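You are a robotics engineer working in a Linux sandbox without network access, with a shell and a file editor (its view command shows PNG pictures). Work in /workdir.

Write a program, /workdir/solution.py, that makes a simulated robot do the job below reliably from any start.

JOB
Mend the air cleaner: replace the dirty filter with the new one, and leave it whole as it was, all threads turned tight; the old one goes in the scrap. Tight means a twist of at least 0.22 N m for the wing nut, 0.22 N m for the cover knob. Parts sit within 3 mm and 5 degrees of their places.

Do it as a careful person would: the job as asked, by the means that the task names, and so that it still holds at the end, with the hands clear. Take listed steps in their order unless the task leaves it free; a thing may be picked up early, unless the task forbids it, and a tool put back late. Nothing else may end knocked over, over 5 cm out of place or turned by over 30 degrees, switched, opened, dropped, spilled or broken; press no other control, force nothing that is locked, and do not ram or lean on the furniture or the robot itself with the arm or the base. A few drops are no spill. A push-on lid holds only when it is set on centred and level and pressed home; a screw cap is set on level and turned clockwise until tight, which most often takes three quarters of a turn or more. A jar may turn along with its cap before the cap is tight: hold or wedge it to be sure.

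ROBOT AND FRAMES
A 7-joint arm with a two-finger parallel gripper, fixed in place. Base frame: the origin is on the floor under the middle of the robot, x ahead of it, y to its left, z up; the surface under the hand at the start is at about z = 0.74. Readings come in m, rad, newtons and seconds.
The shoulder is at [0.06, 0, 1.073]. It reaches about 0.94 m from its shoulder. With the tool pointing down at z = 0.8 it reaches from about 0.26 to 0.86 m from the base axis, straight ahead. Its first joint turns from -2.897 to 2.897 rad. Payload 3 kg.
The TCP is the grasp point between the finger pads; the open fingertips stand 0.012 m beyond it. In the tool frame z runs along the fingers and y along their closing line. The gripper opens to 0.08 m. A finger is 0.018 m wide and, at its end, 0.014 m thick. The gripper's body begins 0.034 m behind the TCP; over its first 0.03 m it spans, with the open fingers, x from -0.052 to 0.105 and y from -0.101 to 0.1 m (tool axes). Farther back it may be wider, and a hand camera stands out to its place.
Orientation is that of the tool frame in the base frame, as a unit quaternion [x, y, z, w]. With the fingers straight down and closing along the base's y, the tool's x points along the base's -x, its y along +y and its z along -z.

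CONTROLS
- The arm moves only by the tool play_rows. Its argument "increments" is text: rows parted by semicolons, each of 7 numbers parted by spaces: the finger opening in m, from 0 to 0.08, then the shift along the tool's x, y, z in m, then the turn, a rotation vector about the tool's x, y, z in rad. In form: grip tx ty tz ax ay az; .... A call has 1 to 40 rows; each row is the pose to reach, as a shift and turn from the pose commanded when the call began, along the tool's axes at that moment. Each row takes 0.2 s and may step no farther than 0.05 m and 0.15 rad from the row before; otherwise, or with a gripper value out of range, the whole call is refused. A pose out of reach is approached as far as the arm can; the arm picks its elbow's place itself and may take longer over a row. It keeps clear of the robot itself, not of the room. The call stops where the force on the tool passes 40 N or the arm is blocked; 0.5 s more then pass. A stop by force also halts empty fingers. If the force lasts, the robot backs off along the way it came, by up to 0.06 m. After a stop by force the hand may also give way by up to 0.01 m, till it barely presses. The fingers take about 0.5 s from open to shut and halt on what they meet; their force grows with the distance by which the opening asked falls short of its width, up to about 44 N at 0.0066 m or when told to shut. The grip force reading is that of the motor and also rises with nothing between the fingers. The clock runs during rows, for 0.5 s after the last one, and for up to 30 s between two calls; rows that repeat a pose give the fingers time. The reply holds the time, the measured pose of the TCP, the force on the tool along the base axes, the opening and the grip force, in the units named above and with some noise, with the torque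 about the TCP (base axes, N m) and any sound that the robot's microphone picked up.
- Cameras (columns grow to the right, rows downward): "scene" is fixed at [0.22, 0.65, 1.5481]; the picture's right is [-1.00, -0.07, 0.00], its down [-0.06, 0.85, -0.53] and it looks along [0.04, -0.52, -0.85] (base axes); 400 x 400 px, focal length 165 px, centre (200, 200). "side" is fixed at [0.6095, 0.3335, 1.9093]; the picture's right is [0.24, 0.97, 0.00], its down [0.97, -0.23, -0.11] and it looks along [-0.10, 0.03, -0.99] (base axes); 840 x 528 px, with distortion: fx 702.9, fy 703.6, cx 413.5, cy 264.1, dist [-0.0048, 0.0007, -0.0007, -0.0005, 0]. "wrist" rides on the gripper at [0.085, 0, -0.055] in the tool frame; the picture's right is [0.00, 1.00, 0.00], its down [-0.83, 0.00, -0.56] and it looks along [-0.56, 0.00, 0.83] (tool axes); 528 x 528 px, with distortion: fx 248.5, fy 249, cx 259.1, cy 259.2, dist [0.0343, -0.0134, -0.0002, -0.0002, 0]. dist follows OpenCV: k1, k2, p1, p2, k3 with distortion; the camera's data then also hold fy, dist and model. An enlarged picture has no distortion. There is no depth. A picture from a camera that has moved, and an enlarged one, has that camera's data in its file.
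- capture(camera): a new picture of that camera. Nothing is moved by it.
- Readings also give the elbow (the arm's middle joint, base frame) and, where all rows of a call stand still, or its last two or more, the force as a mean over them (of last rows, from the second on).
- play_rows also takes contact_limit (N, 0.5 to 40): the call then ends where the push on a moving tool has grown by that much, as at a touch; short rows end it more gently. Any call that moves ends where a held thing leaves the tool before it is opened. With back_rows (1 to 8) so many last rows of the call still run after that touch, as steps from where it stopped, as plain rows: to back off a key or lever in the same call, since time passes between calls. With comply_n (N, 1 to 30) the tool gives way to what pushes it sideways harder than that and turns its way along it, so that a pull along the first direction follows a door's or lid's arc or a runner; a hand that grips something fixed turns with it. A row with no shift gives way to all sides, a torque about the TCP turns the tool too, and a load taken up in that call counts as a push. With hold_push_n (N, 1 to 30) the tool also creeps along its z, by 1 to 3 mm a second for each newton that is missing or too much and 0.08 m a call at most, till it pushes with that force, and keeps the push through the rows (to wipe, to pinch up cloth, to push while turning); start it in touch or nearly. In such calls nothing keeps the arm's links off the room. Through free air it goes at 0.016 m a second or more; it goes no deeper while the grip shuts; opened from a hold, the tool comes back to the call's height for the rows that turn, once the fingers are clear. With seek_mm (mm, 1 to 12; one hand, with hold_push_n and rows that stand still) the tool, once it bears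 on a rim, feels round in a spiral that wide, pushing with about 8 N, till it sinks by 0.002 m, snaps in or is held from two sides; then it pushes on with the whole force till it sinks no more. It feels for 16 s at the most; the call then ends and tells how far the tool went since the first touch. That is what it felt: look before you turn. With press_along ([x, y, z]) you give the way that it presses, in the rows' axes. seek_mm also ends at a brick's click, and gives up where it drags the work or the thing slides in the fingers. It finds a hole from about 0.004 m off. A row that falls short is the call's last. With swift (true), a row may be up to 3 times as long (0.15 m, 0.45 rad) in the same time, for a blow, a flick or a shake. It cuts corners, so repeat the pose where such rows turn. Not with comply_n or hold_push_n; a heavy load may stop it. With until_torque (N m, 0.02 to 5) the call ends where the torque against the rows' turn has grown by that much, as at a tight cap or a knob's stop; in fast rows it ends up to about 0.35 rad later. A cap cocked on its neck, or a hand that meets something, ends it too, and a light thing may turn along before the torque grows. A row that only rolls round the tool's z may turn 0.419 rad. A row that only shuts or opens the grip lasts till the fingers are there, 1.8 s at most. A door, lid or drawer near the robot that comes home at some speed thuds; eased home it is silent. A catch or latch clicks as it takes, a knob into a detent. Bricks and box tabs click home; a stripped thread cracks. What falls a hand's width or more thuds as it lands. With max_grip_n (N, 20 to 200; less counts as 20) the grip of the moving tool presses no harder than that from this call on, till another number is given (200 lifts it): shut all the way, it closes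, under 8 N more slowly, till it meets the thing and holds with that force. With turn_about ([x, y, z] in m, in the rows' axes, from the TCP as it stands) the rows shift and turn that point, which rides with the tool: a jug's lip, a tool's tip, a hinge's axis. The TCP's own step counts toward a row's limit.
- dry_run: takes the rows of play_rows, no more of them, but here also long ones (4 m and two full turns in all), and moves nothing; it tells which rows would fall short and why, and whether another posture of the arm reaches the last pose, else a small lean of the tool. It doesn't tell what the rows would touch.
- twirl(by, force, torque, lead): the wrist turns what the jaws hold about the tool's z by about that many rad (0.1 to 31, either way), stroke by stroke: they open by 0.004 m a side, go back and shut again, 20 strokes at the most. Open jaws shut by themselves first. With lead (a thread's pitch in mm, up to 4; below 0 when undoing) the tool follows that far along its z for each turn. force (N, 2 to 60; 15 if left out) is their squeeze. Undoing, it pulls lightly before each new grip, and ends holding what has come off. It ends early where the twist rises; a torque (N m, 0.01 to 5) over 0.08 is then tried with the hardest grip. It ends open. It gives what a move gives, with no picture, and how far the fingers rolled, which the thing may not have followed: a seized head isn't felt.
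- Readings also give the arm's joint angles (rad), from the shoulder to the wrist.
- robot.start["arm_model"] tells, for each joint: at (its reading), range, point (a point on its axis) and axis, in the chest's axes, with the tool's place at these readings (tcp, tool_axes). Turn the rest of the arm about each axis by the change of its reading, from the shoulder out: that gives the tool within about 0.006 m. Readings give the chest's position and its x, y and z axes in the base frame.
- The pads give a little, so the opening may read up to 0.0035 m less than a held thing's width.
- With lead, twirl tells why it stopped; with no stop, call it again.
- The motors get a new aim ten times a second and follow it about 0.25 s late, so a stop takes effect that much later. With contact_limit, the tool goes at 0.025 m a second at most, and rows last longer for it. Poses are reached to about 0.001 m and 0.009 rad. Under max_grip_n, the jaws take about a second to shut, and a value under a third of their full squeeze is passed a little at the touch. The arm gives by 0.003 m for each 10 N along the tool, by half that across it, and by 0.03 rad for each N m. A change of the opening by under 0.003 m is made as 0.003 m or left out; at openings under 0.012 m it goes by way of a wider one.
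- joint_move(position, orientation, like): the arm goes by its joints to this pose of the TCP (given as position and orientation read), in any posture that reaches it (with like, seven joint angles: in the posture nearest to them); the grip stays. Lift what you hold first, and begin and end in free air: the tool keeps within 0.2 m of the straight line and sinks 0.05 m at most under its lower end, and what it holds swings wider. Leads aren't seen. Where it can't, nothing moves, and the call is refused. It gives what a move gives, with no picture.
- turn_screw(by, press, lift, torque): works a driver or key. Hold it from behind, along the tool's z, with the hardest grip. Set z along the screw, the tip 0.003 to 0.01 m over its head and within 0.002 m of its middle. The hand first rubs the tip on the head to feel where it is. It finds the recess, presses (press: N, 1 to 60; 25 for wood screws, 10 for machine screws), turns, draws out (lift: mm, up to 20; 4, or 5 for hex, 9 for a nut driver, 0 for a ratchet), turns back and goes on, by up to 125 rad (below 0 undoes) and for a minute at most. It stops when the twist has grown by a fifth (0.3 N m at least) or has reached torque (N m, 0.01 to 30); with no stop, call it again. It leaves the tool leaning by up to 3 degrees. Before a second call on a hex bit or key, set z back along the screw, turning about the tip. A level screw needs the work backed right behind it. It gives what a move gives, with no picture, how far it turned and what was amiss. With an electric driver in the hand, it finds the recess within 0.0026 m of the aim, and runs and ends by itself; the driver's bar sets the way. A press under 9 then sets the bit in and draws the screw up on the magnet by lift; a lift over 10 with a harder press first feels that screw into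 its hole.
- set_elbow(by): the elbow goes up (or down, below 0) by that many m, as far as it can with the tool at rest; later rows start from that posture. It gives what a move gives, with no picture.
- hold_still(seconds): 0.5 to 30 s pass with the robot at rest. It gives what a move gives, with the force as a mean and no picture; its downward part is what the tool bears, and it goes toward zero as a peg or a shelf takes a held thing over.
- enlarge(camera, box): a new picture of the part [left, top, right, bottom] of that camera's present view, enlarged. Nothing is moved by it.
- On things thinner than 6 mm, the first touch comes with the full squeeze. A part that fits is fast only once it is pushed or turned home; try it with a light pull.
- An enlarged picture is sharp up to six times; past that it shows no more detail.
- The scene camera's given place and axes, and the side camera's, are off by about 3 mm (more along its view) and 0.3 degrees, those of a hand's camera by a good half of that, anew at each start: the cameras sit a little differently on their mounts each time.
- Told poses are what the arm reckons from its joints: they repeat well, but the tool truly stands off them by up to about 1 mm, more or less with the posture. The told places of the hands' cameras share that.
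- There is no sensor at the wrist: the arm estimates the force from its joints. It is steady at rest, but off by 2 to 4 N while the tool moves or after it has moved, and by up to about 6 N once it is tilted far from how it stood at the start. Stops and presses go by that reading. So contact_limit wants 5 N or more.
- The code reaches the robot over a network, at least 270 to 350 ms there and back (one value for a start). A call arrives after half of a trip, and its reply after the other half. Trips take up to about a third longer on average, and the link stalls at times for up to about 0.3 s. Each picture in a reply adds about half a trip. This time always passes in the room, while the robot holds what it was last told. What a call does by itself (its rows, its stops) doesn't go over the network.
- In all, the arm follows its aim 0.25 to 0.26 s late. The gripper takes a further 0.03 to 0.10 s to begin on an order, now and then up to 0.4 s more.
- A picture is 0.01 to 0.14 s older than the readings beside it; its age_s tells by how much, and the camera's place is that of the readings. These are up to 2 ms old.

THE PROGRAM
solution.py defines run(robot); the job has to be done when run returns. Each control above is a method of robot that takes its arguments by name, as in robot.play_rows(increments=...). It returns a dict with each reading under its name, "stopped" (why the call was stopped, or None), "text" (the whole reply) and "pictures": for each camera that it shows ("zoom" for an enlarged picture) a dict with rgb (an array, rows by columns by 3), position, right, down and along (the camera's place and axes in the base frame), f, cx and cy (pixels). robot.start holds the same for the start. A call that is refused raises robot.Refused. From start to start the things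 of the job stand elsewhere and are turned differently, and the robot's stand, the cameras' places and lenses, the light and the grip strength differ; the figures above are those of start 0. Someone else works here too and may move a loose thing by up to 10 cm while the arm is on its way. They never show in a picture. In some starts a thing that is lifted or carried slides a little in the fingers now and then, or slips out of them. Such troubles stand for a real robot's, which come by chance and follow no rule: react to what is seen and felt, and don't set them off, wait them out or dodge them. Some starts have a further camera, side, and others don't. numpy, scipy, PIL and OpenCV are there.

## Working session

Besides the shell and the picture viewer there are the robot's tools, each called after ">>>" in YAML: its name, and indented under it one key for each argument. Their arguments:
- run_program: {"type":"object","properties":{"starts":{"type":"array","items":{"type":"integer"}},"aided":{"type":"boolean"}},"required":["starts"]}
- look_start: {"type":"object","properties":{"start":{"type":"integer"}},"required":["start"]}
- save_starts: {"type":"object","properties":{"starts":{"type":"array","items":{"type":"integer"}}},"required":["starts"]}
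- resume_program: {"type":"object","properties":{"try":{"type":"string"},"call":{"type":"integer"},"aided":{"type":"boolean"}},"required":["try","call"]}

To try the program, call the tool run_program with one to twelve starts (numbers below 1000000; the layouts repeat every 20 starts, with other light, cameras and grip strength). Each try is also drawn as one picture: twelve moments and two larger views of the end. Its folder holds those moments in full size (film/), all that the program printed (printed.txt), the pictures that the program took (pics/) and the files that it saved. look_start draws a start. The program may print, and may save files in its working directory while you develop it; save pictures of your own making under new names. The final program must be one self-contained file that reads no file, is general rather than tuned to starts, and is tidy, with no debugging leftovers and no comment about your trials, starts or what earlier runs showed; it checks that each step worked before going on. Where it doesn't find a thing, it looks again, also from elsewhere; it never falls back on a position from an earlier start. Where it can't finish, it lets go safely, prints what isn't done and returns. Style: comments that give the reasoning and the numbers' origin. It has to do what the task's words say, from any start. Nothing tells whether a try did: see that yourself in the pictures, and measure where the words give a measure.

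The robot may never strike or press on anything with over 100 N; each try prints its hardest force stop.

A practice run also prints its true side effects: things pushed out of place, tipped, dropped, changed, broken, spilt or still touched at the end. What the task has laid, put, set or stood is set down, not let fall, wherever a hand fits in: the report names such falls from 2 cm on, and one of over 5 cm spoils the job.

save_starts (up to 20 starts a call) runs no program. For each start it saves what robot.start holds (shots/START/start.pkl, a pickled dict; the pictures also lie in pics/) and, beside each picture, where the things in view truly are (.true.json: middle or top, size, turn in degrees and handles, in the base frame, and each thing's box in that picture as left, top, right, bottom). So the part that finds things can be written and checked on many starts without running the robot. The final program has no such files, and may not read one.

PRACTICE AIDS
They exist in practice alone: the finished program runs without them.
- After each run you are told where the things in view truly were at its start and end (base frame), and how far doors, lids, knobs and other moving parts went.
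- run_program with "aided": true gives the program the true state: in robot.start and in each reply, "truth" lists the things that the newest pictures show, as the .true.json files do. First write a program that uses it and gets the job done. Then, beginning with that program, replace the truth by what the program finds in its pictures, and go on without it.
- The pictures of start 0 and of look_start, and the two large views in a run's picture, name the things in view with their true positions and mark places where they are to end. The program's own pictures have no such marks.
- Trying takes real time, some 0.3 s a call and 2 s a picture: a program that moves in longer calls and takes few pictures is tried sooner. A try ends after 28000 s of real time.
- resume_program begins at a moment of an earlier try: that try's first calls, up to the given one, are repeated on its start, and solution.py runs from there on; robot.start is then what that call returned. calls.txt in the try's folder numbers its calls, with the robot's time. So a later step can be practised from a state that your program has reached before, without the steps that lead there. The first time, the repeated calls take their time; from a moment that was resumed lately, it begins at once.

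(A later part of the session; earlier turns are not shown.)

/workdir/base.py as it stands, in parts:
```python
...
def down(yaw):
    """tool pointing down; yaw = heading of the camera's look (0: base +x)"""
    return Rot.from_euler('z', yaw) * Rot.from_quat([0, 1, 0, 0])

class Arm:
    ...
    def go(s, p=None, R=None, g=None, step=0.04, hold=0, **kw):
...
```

```bash
cd /workdir; ls -R runs/002_start0; cat runs/002_start0/calls.txt | cut -c1-200; cut -c1-300 runs/002_start0/printed.txt | head -70
```

```text
runs/002_start0:
calls.txt
film
film.png
pics
printed.txt
solution.py

runs/002_start0/film:
00_0s.png
01_0s.png
02_5s.png
03_5s.png
04_5s.png
05_11s.png
06_11s.png
07_16s.png
08_16s.png
09_16s.png
10_19s.png
11_19s.png

runs/002_start0/pics:
000_scene.json
000_scene.png
000_side.json
000_side.png
000_wrist.json
000_wrist.png
001_zoom.json
001_zoom.png
003_wrist.json
003_wrist.png
005_wrist.json
005_wrist.png
006_zoom.json
006_zoom.png
010_wrist.json
010_wrist.png
011_zoom.json
011_zoom.png
015_wrist.json
015_wrist.png
017_zoom.json
017_zoom.png
1 0.2 s enlarge
2 2.5 s play_rows
3 2.9 s capture
4 4.5 s play_rows
5 4.9 s capture
6 5.5 s enlarge
7 7.1 s play_rows
8 9.6 s play_rows
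9 10.1 s capture
10 10.7 s enlarge
11 13.5 s play_rows
12 15.4 s play_rows
13 15.8 s capture
14 16.4 s enlarge
15 18.5 s play_rows
dict_keys(['stopped', 'text', 'time_s', 'position', 'orientation', 'force', 'ft_torque', 'opening', 'grip_force', 'joint angles', 'elbow', 'chest position', 'chest axes', 'truth', 'pictures', 'arm_model'])
== start
time_s: 0.0
position: [0.428, 0.1241, 1.1554]
orientation: [-0.001, 1.0, 0.0, 0.0]
force: [0.0, 0.0, 0.0]
ft_torque: [0.0, 0.0, 0.0]
opening: 0.08
grip_force: 0.1
joint angles: [0.276, -0.541, 0.04, 2.384, 0.023, 1.299, 0.304]
elbow: [-0.0289, -0.0221, 1.3859]
chest position: [0.0, 0.0001, 1.0729]
chest axes: [[1.0, 0.0, 0.0], [0.0, 1.0, 0.0], [0.0, 0.0, 1.0]]
truth [{'name': 'filter', 'centre': [0.489, 0.136, 0.756], 'size': [0.056, 0.056, 0.032], 'yaw': -50.0, 'tilt': 0, 'foot_top_z': [0.74, 0.772]}, {'name': 'filter cover', 'centre': [0.575, 0.2, 0.817], 'size': [0.086, 0.084, 0.066], 'yaw': -90.0, 'tilt': 0, 'foot_top_z': [0.784, 0.85]}, {'name': 'cov
== zoom
2.46 times; it has an f, cx and cy of its own
truth [{'name': 'filter', 'centre': [0.489, 0.136, 0.756], 'size': [0.056, 0.056, 0.032], 'yaw': -50.0, 'tilt': 0, 'foot_top_z': [0.74, 0.772]}, {'name': 'filter cover', 'centre': [0.575, 0.2, 0.817], 'size': [0.086, 0.084, 0.066], 'yaw': -90.0, 'tilt': 0, 'foot_top_z': [0.784, 0.85]}, {'name': 'cov
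== over
time_s: 2.5
position: [0.5746, 0.2007, 1.0251]
orientation: [-0.001, 1.0, 0.0, -0.002]
force: [1.0, 0.8, 0.5]
ft_torque: [-0.17, 0.11, -0.1]
opening: 0.08
grip_force: 0.1
joint angles: [0.283, 0.065, 0.091, 2.114, -0.007, 0.967, 0.375]
elbow: [0.156, 0.0361, 1.383]
joints allow a turn about the tool's z of: [1.571, -4.014]
chest position: [-0.0001, 0.0001, 1.0729]
chest axes: [[1.0, 0.0, 0.0001], [0.0, 1.0, 0.0], [-0.0001, 0.0, 1.0]]
truth [{'name': 'filter', 'centre': [0.489, 0.136, 0.756], 'size': [0.056, 0.056, 0.032], 'yaw': -50.0, 'tilt': 0, 'foot_top_z': [0.74, 0.772]}, {'name': 'filter cover', 'centre': [0.575, 0.2, 0.817], 'size': [0.086, 0.084, 0.066], 'yaw': -90.0, 'tilt': 0, 'foot_top_z': [0.784, 0.85]}, {'name': 'cov
dict_keys([])
== cap
taken
truth [{'name': 'filter', 'centre': [0.489, 0.136, 0.756], 'size': [0.056, 0.056, 0.032], 'yaw': -50.0, 'tilt': 0, 'foot_top_z': [0.74, 0.772]}, {'name': 'filter cover', 'centre': [0.575, 0.2, 0.817], 'size': [0.086, 0.084, 0.066], 'yaw': -90.0, 'tilt': 0, 'foot_top_z': [0.784, 0.85]}, {'name': 'cov
== over
time_s: 4.5
position: [0.5752, 0.2, 0.9249]
orientation: [-0.001, 1.0, 0.0, 0.0]
force: [0.2, -0.5, 0.3]
ft_torque: [0.03, 0.1, -0.11]
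opening: 0.08
grip_force: 0.1
joint angles: [0.283, 0.216, 0.087, 2.201, -0.028, 0.728, 0.389]
elbow: [0.1998, 0.0479, 1.3641]
joints allow a turn about the tool's z of: [1.745, -4.189]
chest position: [-0.0001, 0.0001, 1.0729]
chest axes: [[1.0, 0.0, 0.0001], [0.0, 1.0, 0.0], [-0.0001, 0.0, 1.0]]
truth [{'name': 'filter', 'centre': [0.489, 0.136, 0.756], 'size': [0.056, 0.056, 0.032], 'yaw': -50.0, 'tilt': 0, 'foot_top_z': [0.74, 0.772]}, {'name': 'filter cover', 'centre': [0.575, 0.2, 0.817], 'size': [0.086, 0.084, 0.066], 'yaw': -90.0, 'tilt': 0, 'foot_top_z': [0.784, 0.85]}, {'name': 'cov
== zoom
2.65 times; it has an f, cx and cy of its own
truth [{'name': 'filter', 'centre': [0.489, 0.136, 0.756], 'size': [0.056, 0.056, 0.032], 'yaw': -50.0, 'tilt': 0, 'foot_top_z': [0.74, 0.772]}, {'name': 'filter cover', 'centre': [0.575, 0.2, 0.817], 'size': [0.086, 0.084, 0.066], 'yaw': -90.0, 'tilt': 0, 'foot_top_z': [0.784, 0.85]}, {'name': 'cov
{'position': array([0.4894, 0.2   , 0.9797]), 'right': array([-4.e-04,  1.e+00,  2.e-04]), 'down': array([8.277e-01, 2.000e-04, 5.612e-01]), 'along': array([ 5.612e-01,  3.000e-04, -8.277e-01]), 'f': 659.4, 'cx': 261.5, 'cy': 261.8, 'age_s': 0.029}
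```

View /workdir/runs/002_start0/film.png

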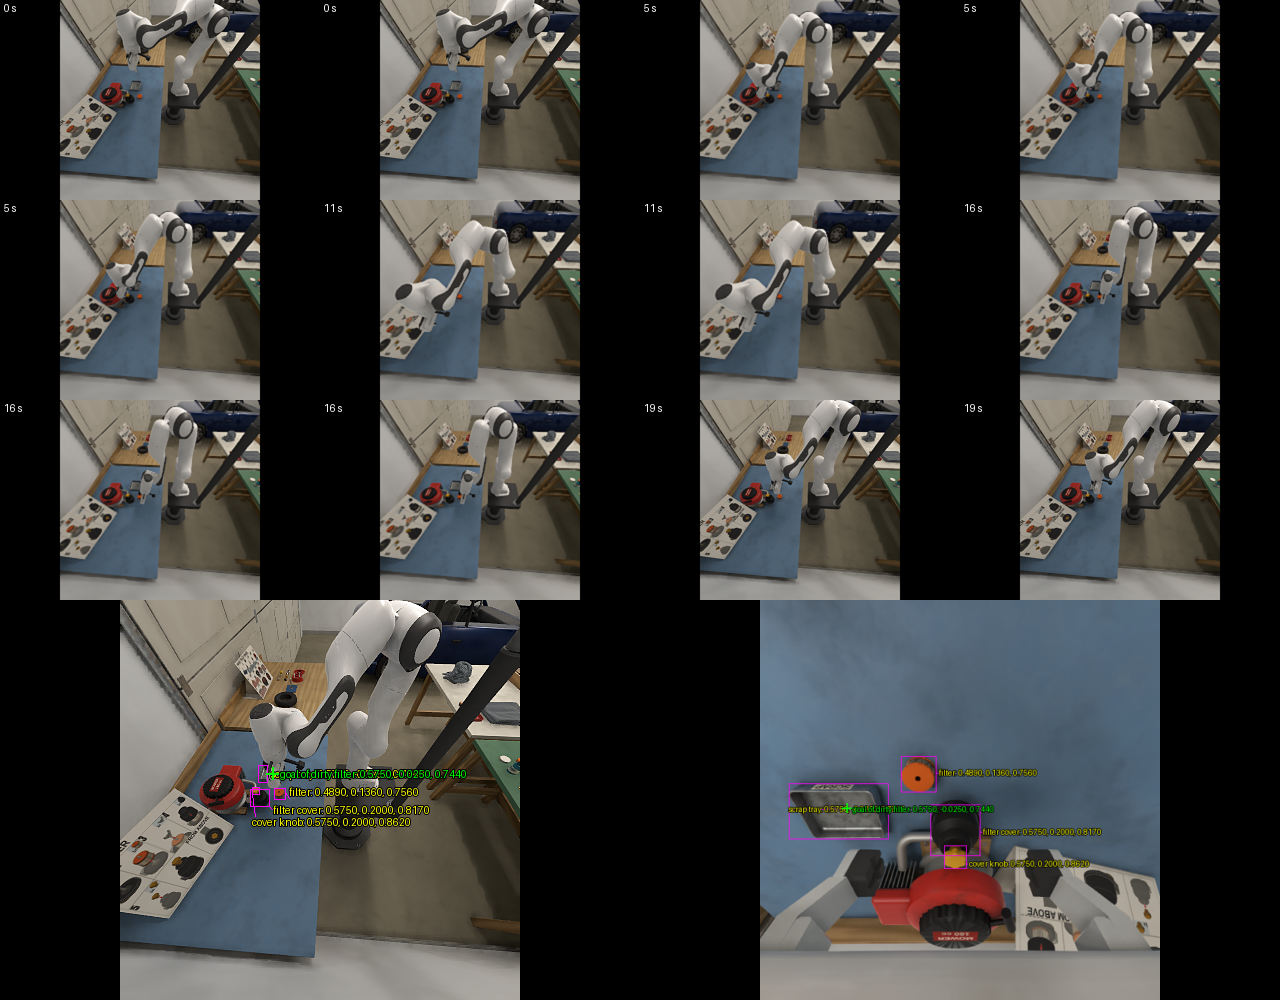

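```bash
cd /workdir; cat > cat.py <<'E'
import sys,cv2,numpy as np
# usage: cat.py out ncol size [r] files
out,n,sz=sys.argv[1],int(sys.argv[2]),int(sys.argv[3]); fs=sys.argv[4:]
rot=fs[0]=='r'
if rot: fs=fs[1:]
ims=[]
for f in fs:
    im=cv2.imread(f)
    if rot: im=im[::-1,::-1]
    k=sz/max(im.shape[:2]); im=cv2.resize(im,None,fx=k,fy=k,interpolation=cv2.INTER_AREA if k<1 else cv2.INTER_CUBIC)
    c=np.zeros((sz,sz,3),np.uint8); c[:im.shape[0],:im.shape[1]]=im[:sz,:sz]
    cv2.putText(c,'/'.join(f.split('/')[-3::2])[-30:] if f.count('/')>1 else f,(3,14),0,0.45,(0,255,0),1); ims.append(c)
while len(ims)%n: ims.append(np.zeros((sz,sz,3),np.uint8))
cv2.imwrite(out,np.vstack([np.hstack(ims[i:i+n]) for i in range(0,len(ims),n)]))
E
P=runs/002_start0/pics; python3 cat.py v.png 3 600 r $P/001_zoom.png $P/003_wrist.png $P/005_wrist.png $P/006_zoom.png $P/011_zoom.png $P/017_zoom.png; python3 cat.py v2.png 1 1200 r $P/001_zoom.png
```

```text
(no output)
```

View /workdir/v.png

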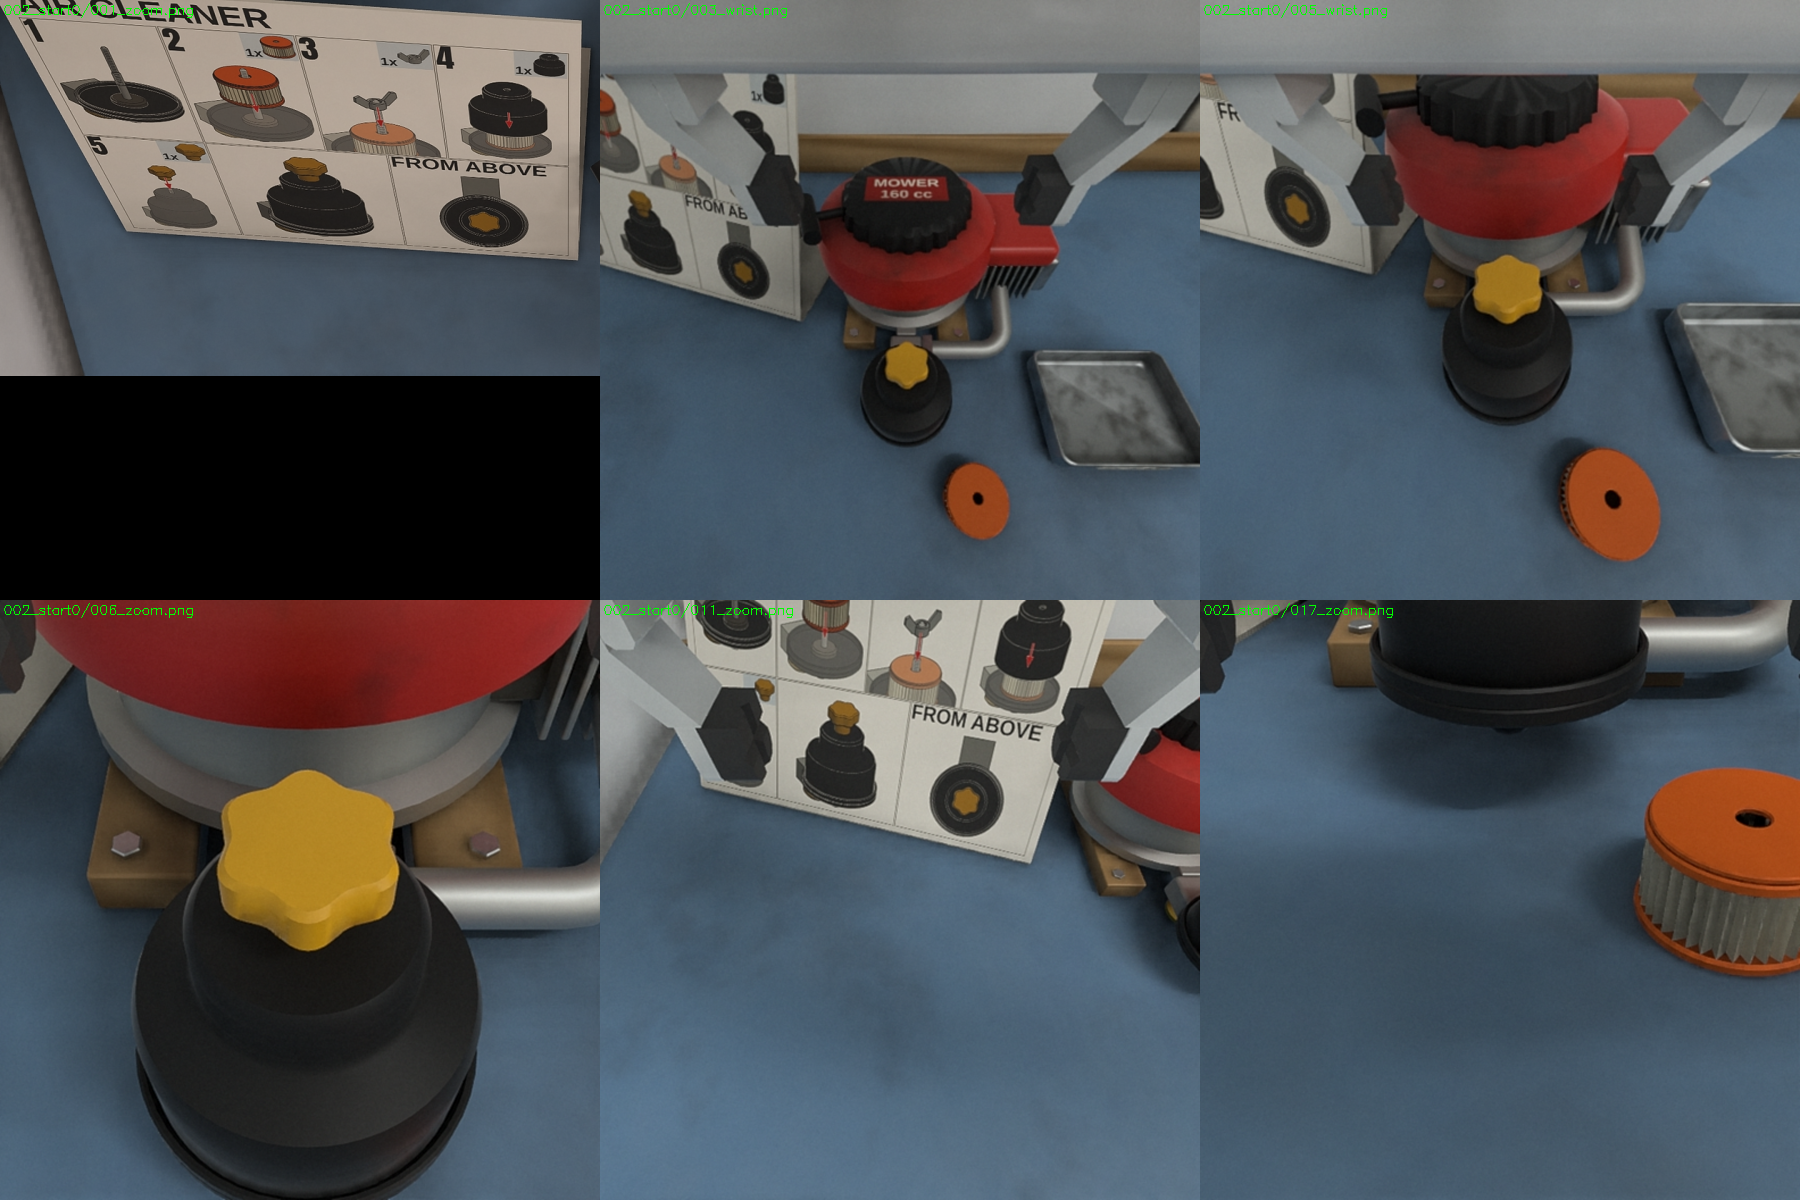

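```bash
cd /workdir; cat > tools.py <<'E'
import json,cv2,numpy as np
def load(f):
    f=f[:-4] if f.endswith('.png') else f
    d=json.load(open(f+'.json')); d={k:(np.array(v,float) if isinstance(v,list) else v) for k,v in d.items()}
    d['rgb']=cv2.imread(f+'.png')[:,:,::-1].copy(); return d
def proj(p,X):
    X=np.atleast_2d(X)-p['position']; z=X@p['along']; x=X@p['right']/z; y=X@p['down']/z
    if 'dist' in p:
        k1,k2,p1,p2,k3=p['dist']; r=x*x+y*y; s=1+k1*r+k2*r*r+k3*r**3
        x,y=x*s+2*p1*x*y+p2*(r+2*x*x),y*s+p1*(r+2*y*y)+2*p2*x*y
    return np.c_[p['cx']+p['f']*x,p['cy']+p.get('fy',p['f'])*y]
def circ(c,r,n=90):
    a=np.linspace(0,2*np.pi,n); return np.c_[c[0]+r*np.cos(a),c[1]+r*np.sin(a),np.full(n,c[2])]
def overlay(f,curves,k=2,gain=1.0):
    p=load(f) if isinstance(f,str) else f
    im=cv2.resize(np.clip(p['rgb'][:,:,::-1]*gain,0,255).astype(np.uint8),None,fx=k,fy=k,interpolation=cv2.INTER_CUBIC)
    cols=[(0,255,0),(255,255,0),(255,0,255),(0,255,255),(255,255,255),(0,128,255)]
    for i,c in enumerate(curves):
        for u in proj(p,c):
            cv2.circle(im,(int(round((u[0]+0.5)*k-0.5)),int(round((u[1]+0.5)*k-0.5))),1,cols[i%6],-1)
    return im
E
python3 -c "
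from tools import *
P='runs/002_start0/pics/'
cs=[circ([0.755,0.2,0.87],0.1),circ([0.755,0.2,0.9],0.1),circ([0.755,0.2,0.93],0.065),circ([0.575,0.2,0.85],0.025),circ([0.575,0.2,0.875],0.018)]
ims=[overlay(P+f,cs)[::-1,::-1] for f in ('003_wrist','005_wrist','015_wrist')]
ims.append(cv2.resize(overlay(P+'000_side',cs)[500:,400:1000],(1056,1056))[::-1,::-1])
cv2.imwrite('v.png',np.vstack([np.hstack(ims[:2]),np.hstack(ims[2:])]))
"
```

```text
(no output)
```

View /workdir/v.png

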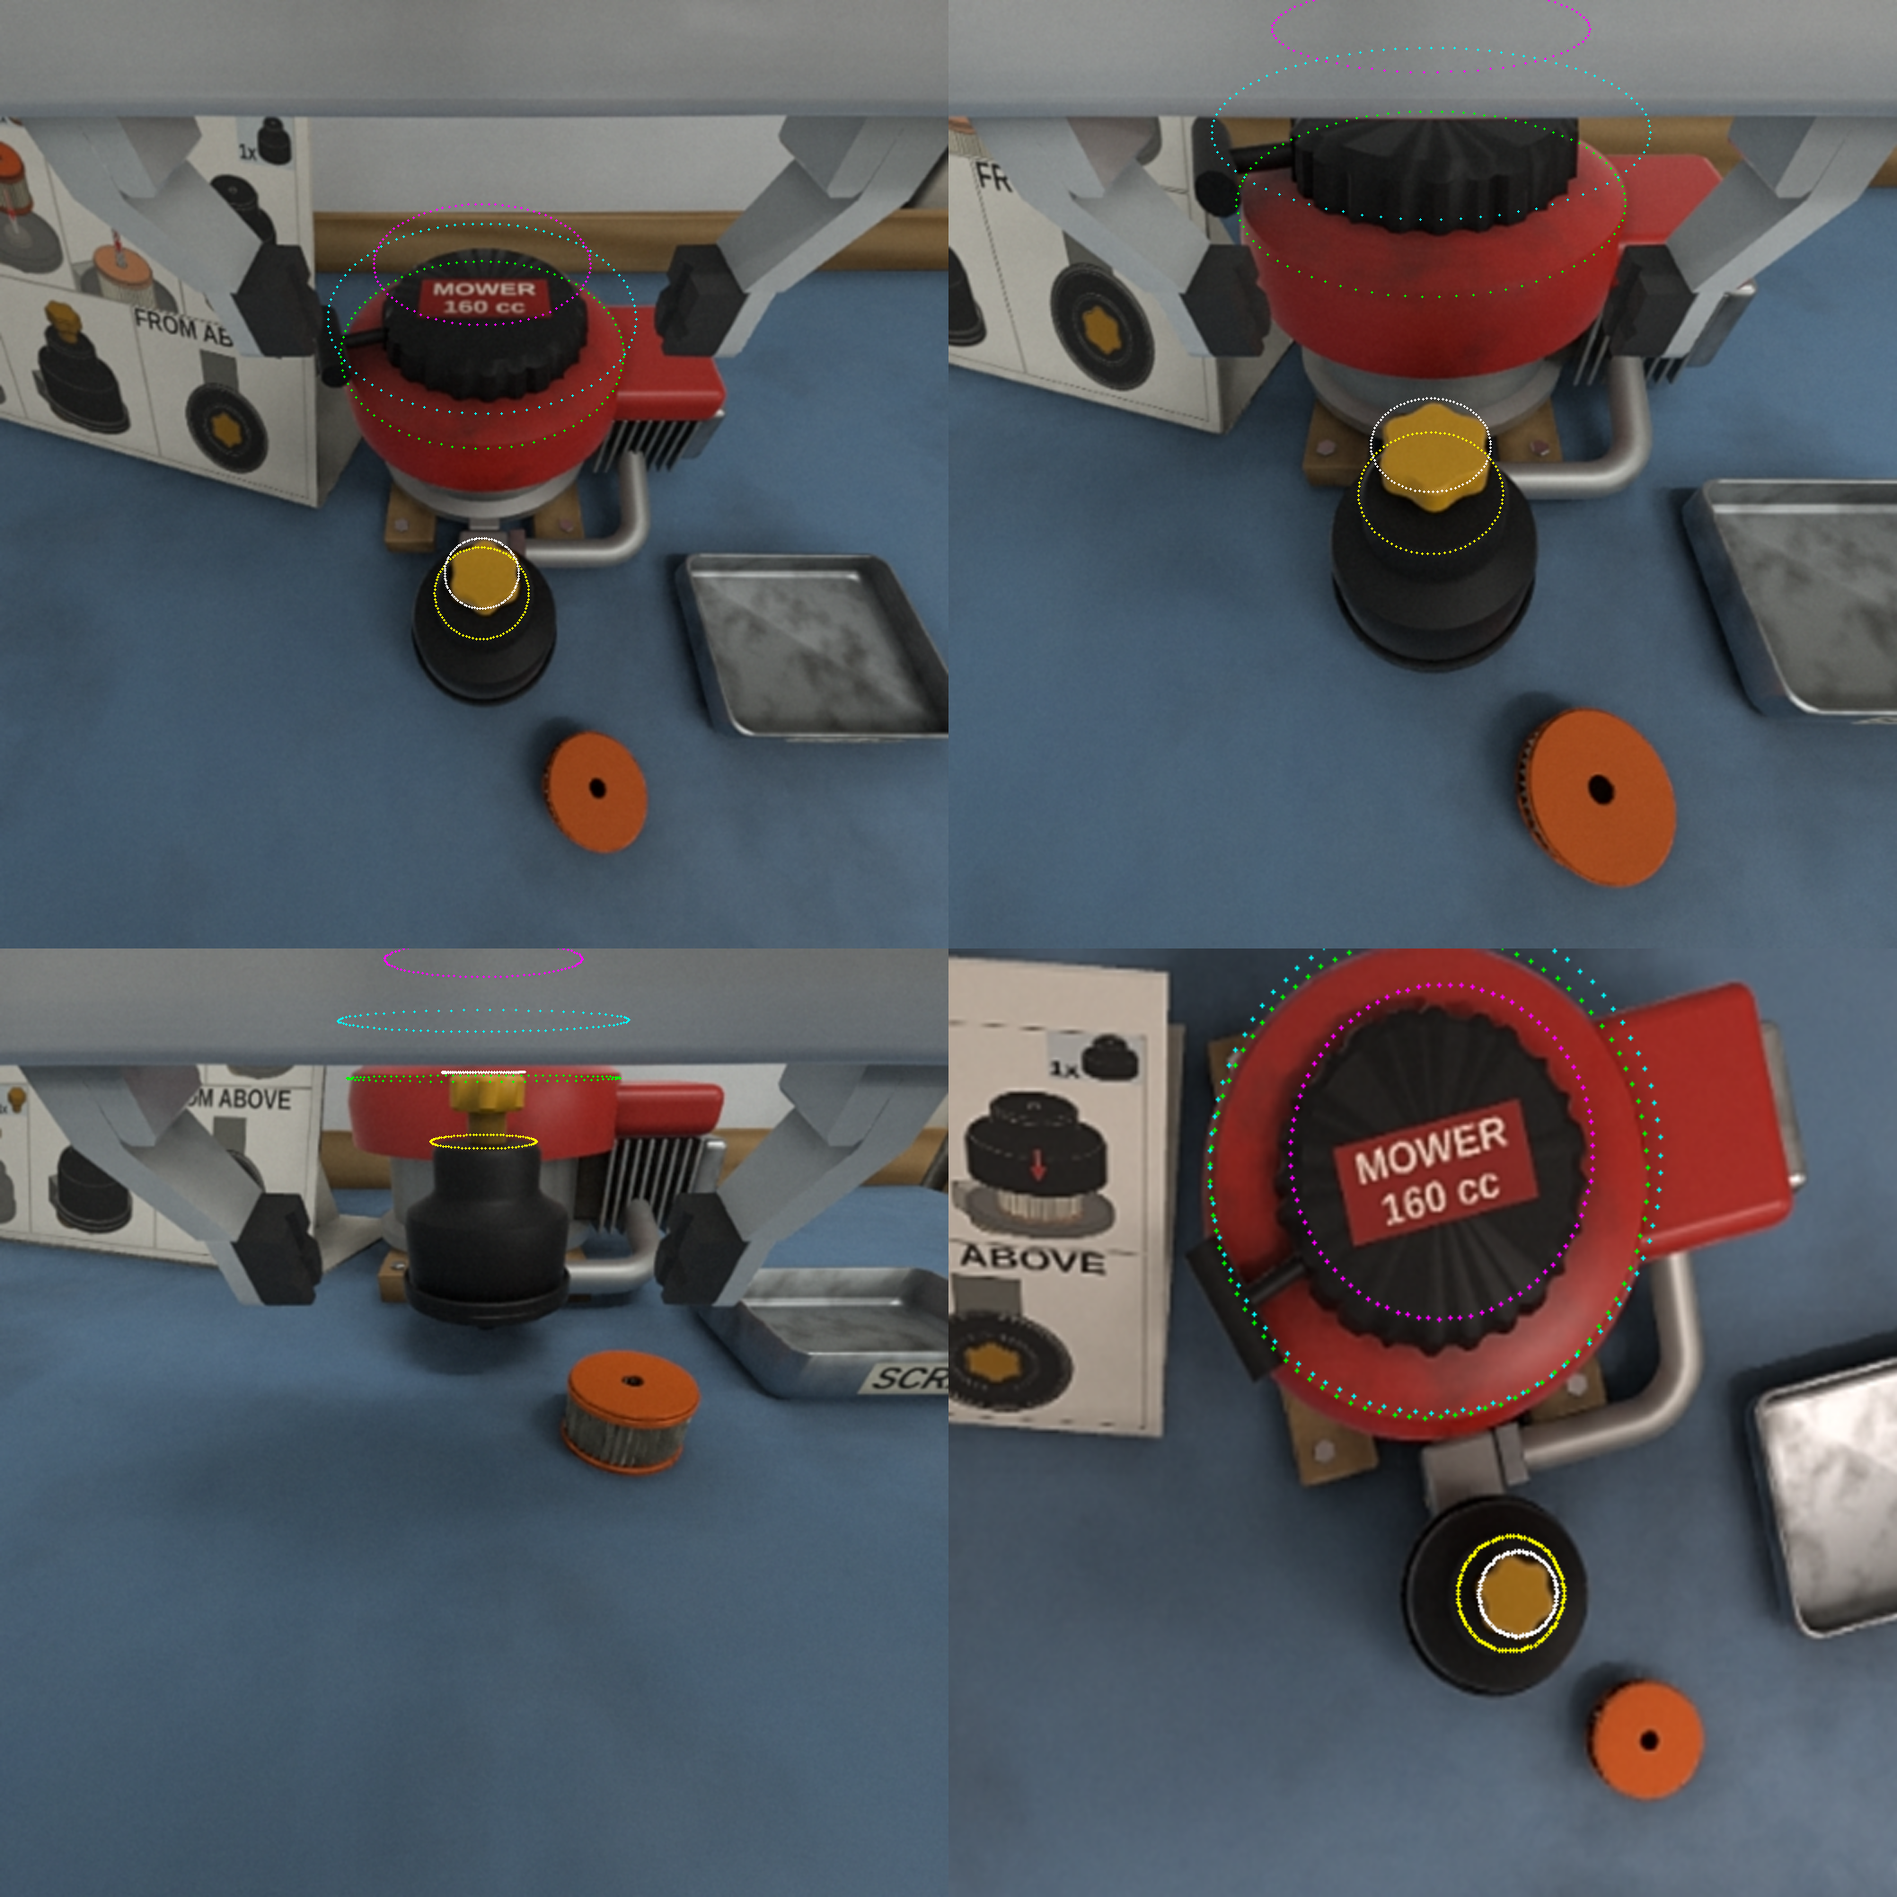

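```bash
cd /workdir; cat >> base.py <<'E'
def tr(robot, names=('cover knob', 'wing nut', 'filter cover', 'dirty filter', 'filter'), cam='wrist'):
    o = robot.capture(camera=cam)
    for t in o['truth']:
        if t['name'] in names or 'leaflet' not in t['name'] and 'scrap' not in t['name']: print('   ', t['name'], t['centre'], t['size'], t['yaw'], t['tilt'], t['foot_top_z'])
    return o
def show(tag, o):
    print('==', tag, ' | '.join(l for l in o['text'].split('\n') if not l.startswith(('chest', 'elbow'))))
E
cat base.py > solution.py; cat >> solution.py <<'E'
def run(robot):
    a = Arm(robot)
    c = np.array([0.575, 0.2, 0.0])
    a.go(c + [0, 0, 0.95], down(0), g=0.05)
    o = a.go(c + [0, 0, 0.871], step=0.02); show('at', o); tr(robot)
    for i in range(8):
        o = robot.twirl(by=-6.28, force=25, lead=-1.0); show('twirl', o); tr(robot)
        if i == 0: print([k for k in o])
        if o['opening'] < 0.036: break
E
```

```text
(no output)
```

>>> run_program:
  starts: [0]
  aided: true

```text
start 0: the program ran to its end; ended at 231 s after 17 calls; force stops 0; side effects: air knob is still touched; picture: runs/003_start0/film.png
truly, at the start (base frame, m): filter middle [0.489, 0.136, 0.756], turned -50.0 degrees; filter cover middle [0.575, 0.2, 0.817], turned -90.0 degrees; cover knob middle [0.575, 0.2, 0.862], turned -90.0 degrees; scrap top [0.575, -0.025, 0.744], turned -90.0 degrees
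truly, at the end (base frame, m): filter middle [0.489, 0.136, 0.756], turned -50.0 degrees; filter cover middle [0.575, 0.2, 0.817], turned -90.0 degrees; cover knob middle [0.575, 0.2, 0.873], turned 162.0 degrees; scrap top [0.575, -0.025, 0.744], turned -90.0 degrees; scrap tray middle [0.575, -0.025, 0.755], turned -90.0 degrees; air cleaner leaflet middle [0.843, 0.517, 0.873], turned -107.0 degrees
0.772]
    filter cover [0.575, 0.2, 0.817] [0.086, 0.084, 0.066] -90.0 0 [0.784, 0.85]
    cover knob [0.575, 0.2, 0.865] [0.036, 0.036, 0.025] -90.0 0 [0.853, 0.878]
== twirl time_s: 137.7 | position: [0.5749, 0.2005, 0.8747] | orientation: [1.0, -0.002, 0.004, -0.004] | force: [0.4, -0.9, -0.3] | mean force: [0.45, -0.87, -0.32] | ft_torque: [0.13, 0.01, -0.04] | opening: 0.054 | grip_force: 0.1 | joint angles: [-0.33, 0.407, 0.691, 2.208, -0.422, 0.646, -2.477] | fingers rolled: -6.283 | strokes: 3
    filter [0.489, 0.136, 0.756] [0.056, 0.056, 0.032] -50.0 0 [0.74, 0.772]
    filter cover [0.575, 0.2, 0.817] [0.086, 0.084, 0.066] -90.0 0 [0.784, 0.85]
    cover knob [0.575, 0.2, 0.866] [0.036, 0.036, 0.025] -90.0 0 [0.854, 0.879]
== twirl time_s: 173.3 | position: [0.5747, 0.2005, 0.875] | orientation: [1.0, -0.001, 0.004, -0.012] | force: [0.8, -1.5, -0.9] | mean force: [0.74, -1.61, -0.88] | ft_torque: [-0.01, 0.17, -0.14] | opening: 0.054 | grip_force: 0.0 | joint angles: [-0.332, 0.401, 0.688, 2.215, -0.398, 0.632, -2.499] | fingers rolled: -6.283 | strokes: 3
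    filter [0.489, 0.136, 0.756] [0.056, 0.056, 0.032] -50.0 0 [0.74, 0.772]
    filter cover [0.575, 0.2, 0.817] [0.086, 0.084, 0.066] -90.0 0 [0.784, 0.85]
    cover knob [0.575, 0.2, 0.867] [0.036, 0.036, 0.025] -90.0 0 [0.855, 0.88]
== twirl time_s: 209.6 | position: [0.5749, 0.2003, 0.8761] | orientation: [1.0, -0.002, 0.003, -0.006] | force: [0.8, 0.7, -0.7] | mean force: [0.8, 0.68, -0.67] | ft_torque: [-0.15, 0.13, -0.22] | opening: 0.054 | grip_force: 0.0 | joint angles: [-0.351, 0.41, 0.71, 2.206, -0.428, 0.651, -2.473] | fingers rolled: -6.283 | strokes: 3
    filter [0.489, 0.136, 0.756] [0.056, 0.056, 0.032] -50.0 0 [0.74, 0.772]
    filter cover [0.575, 0.2, 0.817] [0.086, 0.084, 0.066] -90.0 0 [0.784, 0.85]
    cover knob [0.575, 0.2, 0.868] [0.036, 0.036, 0.025] -90.0 0 [0.856, 0.881]
== twirl time_s: 229.8 | position: [0.5744, 0.2004, 0.8814] | orientation: [0.821, 0.571, 0.006, -0.002] | force: [0.0, -1.1, -0.3] | ft_torque: [0.08, 0.1, -0.22] | opening: 0.0349 | grip_force: 25.9 | joint angles: [-0.599, 0.524, 0.972, 2.187, -0.649, 0.738, -3.548] | fingers rolled: -4.363 | strokes: 2 | stopped: it has come off its thread and is still held
    filter [0.489, 0.136, 0.756] [0.056, 0.056, 0.032] -50.0 0 [0.74, 0.772]
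    filter cover [0.575, 0.2, 0.817] [0.086, 0.084, 0.066] -90.0 0 [0.784, 0.85]
    cover knob [0.575, 0.2, 0.873] [0.036, 0.036, 0.025] 162.0 2 [0.86, 0.887]
```

```bash
cd /workdir; grep -v "    filter" runs/003_start0/printed.txt; cat runs/003_start0/calls.txt; ls runs/003_start0/pics/*.png
```

```text
== at time_s: 3.8 | position: [0.575, 0.2002, 0.8709] | orientation: [0.0, 1.0, 0.0, -0.001] | force: [1.2, -0.5, 0.6] | ft_torque: [-0.03, 0.07, -0.13] | opening: 0.05 | grip_force: 0.1 | joint angles: [0.288, 0.323, 0.082, 2.213, -0.044, 0.607, 0.4] | joints allow a turn about the tool's z of: [2.269, -4.712]
    cover knob [0.575, 0.2, 0.862] [0.036, 0.036, 0.025] -90.0 0 [0.85, 0.875]
== twirl time_s: 30.0 | position: [0.5745, 0.2003, 0.872] | orientation: [1.0, 0.0, -0.001, 0.002] | force: [0.8, 0.2, -0.1] | mean force: [0.75, 0.15, -0.11] | ft_torque: [-0.13, 0.12, -0.06] | opening: 0.054 | grip_force: 0.1 | joint angles: [-0.264, 0.398, 0.628, 2.199, -0.389, 0.654, -2.501] | fingers rolled: -6.283 | strokes: 3
    cover knob [0.575, 0.2, 0.863] [0.036, 0.036, 0.025] -90.0 0 [0.851, 0.876]
['stopped', 'text', 'time_s', 'position', 'orientation', 'force', 'mean force', 'ft_torque', 'opening', 'grip_force', 'joint angles', 'elbow', 'chest position', 'chest axes', 'fingers rolled', 'strokes', 'truth', 'pictures']
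== twirl time_s: 65.8 | position: [0.5746, 0.2003, 0.8728] | orientation: [1.0, 0.001, 0.004, 0.003] | force: [0.8, -1.3, -0.2] | mean force: [0.81, -1.26, -0.19] | ft_torque: [-0.01, 0.18, -0.28] | opening: 0.054 | grip_force: 0.0 | joint angles: [-0.267, 0.394, 0.63, 2.204, -0.396, 0.648, -2.496] | fingers rolled: -6.283 | strokes: 3
    cover knob [0.575, 0.2, 0.864] [0.036, 0.036, 0.025] -90.0 0 [0.852, 0.877]
== twirl time_s: 101.2 | position: [0.5749, 0.2005, 0.8735] | orientation: [1.0, -0.001, 0.007, -0.006] | force: [0.5, -1.1, -0.6] | mean force: [0.47, -1.07, -0.61] | ft_torque: [-0.01, 0.09, -0.08] | opening: 0.054 | grip_force: 0.0 | joint angles: [-0.286, 0.393, 0.644, 2.213, -0.387, 0.627, -2.503] | fingers rolled: -6.283 | strokes: 3
    cover knob [0.575, 0.2, 0.865] [0.036, 0.036, 0.025] -90.0 0 [0.853, 0.878]
== twirl time_s: 137.7 | position: [0.5749, 0.2005, 0.8747] | orientation: [1.0, -0.002, 0.004, -0.004] | force: [0.4, -0.9, -0.3] | mean force: [0.45, -0.87, -0.32] | ft_torque: [0.13, 0.01, -0.04] | opening: 0.054 | grip_force: 0.1 | joint angles: [-0.33, 0.407, 0.691, 2.208, -0.422, 0.646, -2.477] | fingers rolled: -6.283 | strokes: 3
    cover knob [0.575, 0.2, 0.866] [0.036, 0.036, 0.025] -90.0 0 [0.854, 0.879]
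== twirl time_s: 173.3 | position: [0.5747, 0.2005, 0.875] | orientation: [1.0, -0.001, 0.004, -0.012] | force: [0.8, -1.5, -0.9] | mean force: [0.74, -1.61, -0.88] | ft_torque: [-0.01, 0.17, -0.14] | opening: 0.054 | grip_force: 0.0 | joint angles: [-0.332, 0.401, 0.688, 2.215, -0.398, 0.632, -2.499] | fingers rolled: -6.283 | strokes: 3
    cover knob [0.575, 0.2, 0.867] [0.036, 0.036, 0.025] -90.0 0 [0.855, 0.88]
== twirl time_s: 209.6 | position: [0.5749, 0.2003, 0.8761] | orientation: [1.0, -0.002, 0.003, -0.006] | force: [0.8, 0.7, -0.7] | mean force: [0.8, 0.68, -0.67] | ft_torque: [-0.15, 0.13, -0.22] | opening: 0.054 | grip_force: 0.0 | joint angles: [-0.351, 0.41, 0.71, 2.206, -0.428, 0.651, -2.473] | fingers rolled: -6.283 | strokes: 3
    cover knob [0.575, 0.2, 0.868] [0.036, 0.036, 0.025] -90.0 0 [0.856, 0.881]
== twirl time_s: 229.8 | position: [0.5744, 0.2004, 0.8814] | orientation: [0.821, 0.571, 0.006, -0.002] | force: [0.0, -1.1, -0.3] | ft_torque: [0.08, 0.1, -0.22] | opening: 0.0349 | grip_force: 25.9 | joint angles: [-0.599, 0.524, 0.972, 2.187, -0.649, 0.738, -3.548] | fingers rolled: -4.363 | strokes: 2 | stopped: it has come off its thread and is still held
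    cover knob [0.575, 0.2, 0.873] [0.036, 0.036, 0.025] 162.0 2 [0.86, 0.887]
1 2.1 s play_rows
2 3.8 s play_rows
3 4.2 s capture
4 30.0 s twirl
5 30.5 s capture
6 65.8 s twirl
7 66.2 s capture
8 101.2 s twirl
9 101.6 s capture
10 137.7 s twirl
11 138.1 s capture
12 173.3 s twirl
13 173.7 s capture
14 209.6 s twirl
15 210.0 s capture
16 229.8 s twirl
17 230.2 s capture
runs/003_start0/pics/000_scene.png
runs/003_start0/pics/000_side.png
runs/003_start0/pics/000_wrist.png
runs/003_start0/pics/003_wrist.png
runs/003_start0/pics/006_wrist.png
runs/003_start0/pics/009_wrist.png
runs/003_start0/pics/012_wrist.png
runs/003_start0/pics/015_wrist.png
runs/003_start0/pics/018_wrist.png
runs/003_start0/pics/021_wrist.png
runs/003_start0/pics/024_wrist.png
```

```bash
cd /workdir; cat base.py > solution.py; cat >> solution.py <<'E'
def run(robot):
    a = Arm(robot); print(robot.start.keys())
    if 'position' not in robot.start: return
    a.g = 0.0
    c = np.array([0.575, 0.2, 0.0])
    o = a.go(a.p + [0, 0, 0.05], step=0.02); show('up', o); tr(robot)
    o = a.go(c + [0, 0, 0.94], down(np.pi / 2)); show('turn', o)
    o = a.go(c + [0, 0, 0.94], down(0)); show('turn', o); tr(robot)
    robot.enlarge(camera='wrist', box=[160, 200, 360, 400])
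    o = a.go([0.45, 0.3, 0.94]); o = a.go([0.45, 0.3, 0.775]); show('low', o)
    o = a.go([0.45, 0.3, 0.755], step=0.002, contact_limit=5); show('touch', o); tr(robot)
    o = a.go(g=0.06, hold=3); show('open', o)
    o = a.go([0.45, 0.3, 0.82]); tr(robot)
    o = a.go([0.45, 0.3, 0.92]); a.go(c + [0, 0, 0.92], g=0.08); tr(robot)
    robot.enlarge(camera='wrist', box=[160, 160, 360, 360])
    o = a.go(c + [0, 0, 0.843], step=0.02); show('at cover', o)
    o = a.go(g=0.0, hold=2, max_grip_n=25); show('grip', o); tr(robot)
    o = a.go(c + [0, 0, 0.94], step=0.01); show('lift', o); tr(robot)
    o = a.go([0.47, 0.4, 0.94]); o = a.go([0.47, 0.4, 0.81]);
    o = a.go([0.47, 0.4, 0.79], step=0.002, contact_limit=5); show('touch', o); tr(robot)
    o = a.go(g=0.08, hold=3); show('open', o)
    o = a.go([0.47, 0.4, 0.92]); tr(robot)
    a.go(c + [0, 0, 0.92], g=0.08)
    a.go(c + [0, 0, 0.89], g=0.08); tr(robot)
    robot.enlarge(camera='wrist', box=[190, 190, 330, 330])
    a.go([0.47, 0.2, 0.89]); a.go([0.47, 0.2, 0.84], down(0) * Rot.from_euler('y', -0.3)); tr(robot)
    robot.enlarge(camera='wrist', box=[190, 290, 330, 430])
E
```

```text
(no output)
```

>>> resume_program:
  try: "003_start0"
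  call: 16
  aided: true

```text
start 0: the program ran to its end; ended at 286 s after 37 calls; force stops 0; side effects: none; picture: runs/004_start0/film.png
truly, at the start (base frame, m): filter middle [0.489, 0.136, 0.756], turned -50.0 degrees; filter cover middle [0.575, 0.2, 0.817], turned -90.0 degrees; cover knob middle [0.575, 0.2, 0.862], turned -90.0 degrees; scrap top [0.575, -0.025, 0.744], turned -90.0 degrees
truly, at the end (base frame, m): filter middle [0.489, 0.136, 0.756], turned -50.0 degrees; filter cover middle [0.471, 0.4, 0.773], turned -90.0 degrees; wing nut middle [0.575, 0.2, 0.825], turned -90.0 degrees; cover knob middle [0.45, 0.299, 0.752], turned -87.0 degrees; dirty filter middle [0.575, 0.2, 0.8], turned -90.0 degrees; scrap top [0.575, -0.025, 0.744], turned -90.0 degrees; scrap tray middle [0.575, -0.025, 0.755], turned -90.0 degrees
, 0.816]
STOP stopped in row 9: the force on the tool changed by as much as was asked; the commanded pose now lies on the row's line, as far along as the tool got
== touch time_s: 272.1 | position: [0.4702, 0.4007, 0.7987] | orientation: [-0.003, 1.0, 0.001, 0.0] | force: [0.8, -1.8, -0.3] | ft_torque: [0.04, 0.04, -0.22] | opening: 0.0525 | grip_force: 22.9 | joint angles: [0.257, 0.604, 0.492, 2.094, -0.525, 0.564, 1.124] | joints allow a turn about the tool's z of: [1.92, -5.061] | stopped in row 9: the force on the tool changed by as much as was asked; the commanded pose now lies on the row's line, as far along as the tool got
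    filter [0.489, 0.136, 0.756] [0.056, 0.056, 0.032] -50.0 0 [0.74, 0.772]
    filter cover [0.471, 0.4, 0.773] [0.086, 0.084, 0.066] -90.0 0 [0.74, 0.806]
    cover knob [0.45, 0.299, 0.752] [0.036, 0.036, 0.025] -87.0 0 [0.74, 0.765]
    dirty filter [0.575, 0.2, 0.8] [0.056, 0.056, 0.032] -90.0 0 [0.784, 0.816]
== open time_s: 274.6 | position: [0.4702, 0.3996, 0.7987] | orientation: [-0.003, 1.0, 0.001, 0.0] | force: [0.3, -1.5, -0.6] | mean force: [0.39, -1.54, -0.53] | ft_torque: [0.04, 0.07, -0.23] | opening: 0.0796 | grip_force: 0.0 | joint angles: [0.255, 0.602, 0.492, 2.098, -0.525, 0.562, 1.122] | joints allow a turn about the tool's z of: [1.92, -5.061]
    filter [0.489, 0.136, 0.756] [0.056, 0.056, 0.032] -50.0 0 [0.74, 0.772]
    filter cover [0.471, 0.4, 0.773] [0.086, 0.084, 0.066] -90.0 0 [0.74, 0.806]
    wing nut [0.575, 0.2, 0.825] [0.04, 0.016, 0.018] -90.0 0 [0.816, 0.834]
    cover knob [0.45, 0.299, 0.752] [0.036, 0.036, 0.025] -87.0 0 [0.74, 0.765]
    dirty filter [0.575, 0.2, 0.8] [0.056, 0.056, 0.032] -90.0 0 [0.784, 0.816]
    filter [0.489, 0.136, 0.756] [0.056, 0.056, 0.032] -50.0 0 [0.74, 0.772]
    filter cover [0.471, 0.4, 0.773] [0.086, 0.084, 0.066] -90.0 0 [0.74, 0.806]
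    wing nut [0.575, 0.2, 0.825] [0.04, 0.016, 0.018] -90.0 0 [0.816, 0.834]
    cover knob [0.45, 0.299, 0.752] [0.036, 0.036, 0.025] -87.0 0 [0.74, 0.765]
    dirty filter [0.575, 0.2, 0.8] [0.056, 0.056, 0.032] -90.0 0 [0.784, 0.816]
    filter [0.489, 0.136, 0.756] [0.056, 0.056, 0.032] -50.0 0 [0.74, 0.772]
    filter cover [0.471, 0.4, 0.773] [0.086, 0.084, 0.066] -90.0 0 [0.74, 0.806]
    wing nut [0.575, 0.2, 0.825] [0.04, 0.016, 0.018] -90.0 0 [0.816, 0.834]
    cover knob [0.45, 0.299, 0.752] [0.036, 0.036, 0.025] -87.0 0 [0.74, 0.765]
    dirty filter [0.575, 0.2, 0.8] [0.056, 0.056, 0.032] -90.0 0 [0.784, 0.816]
```

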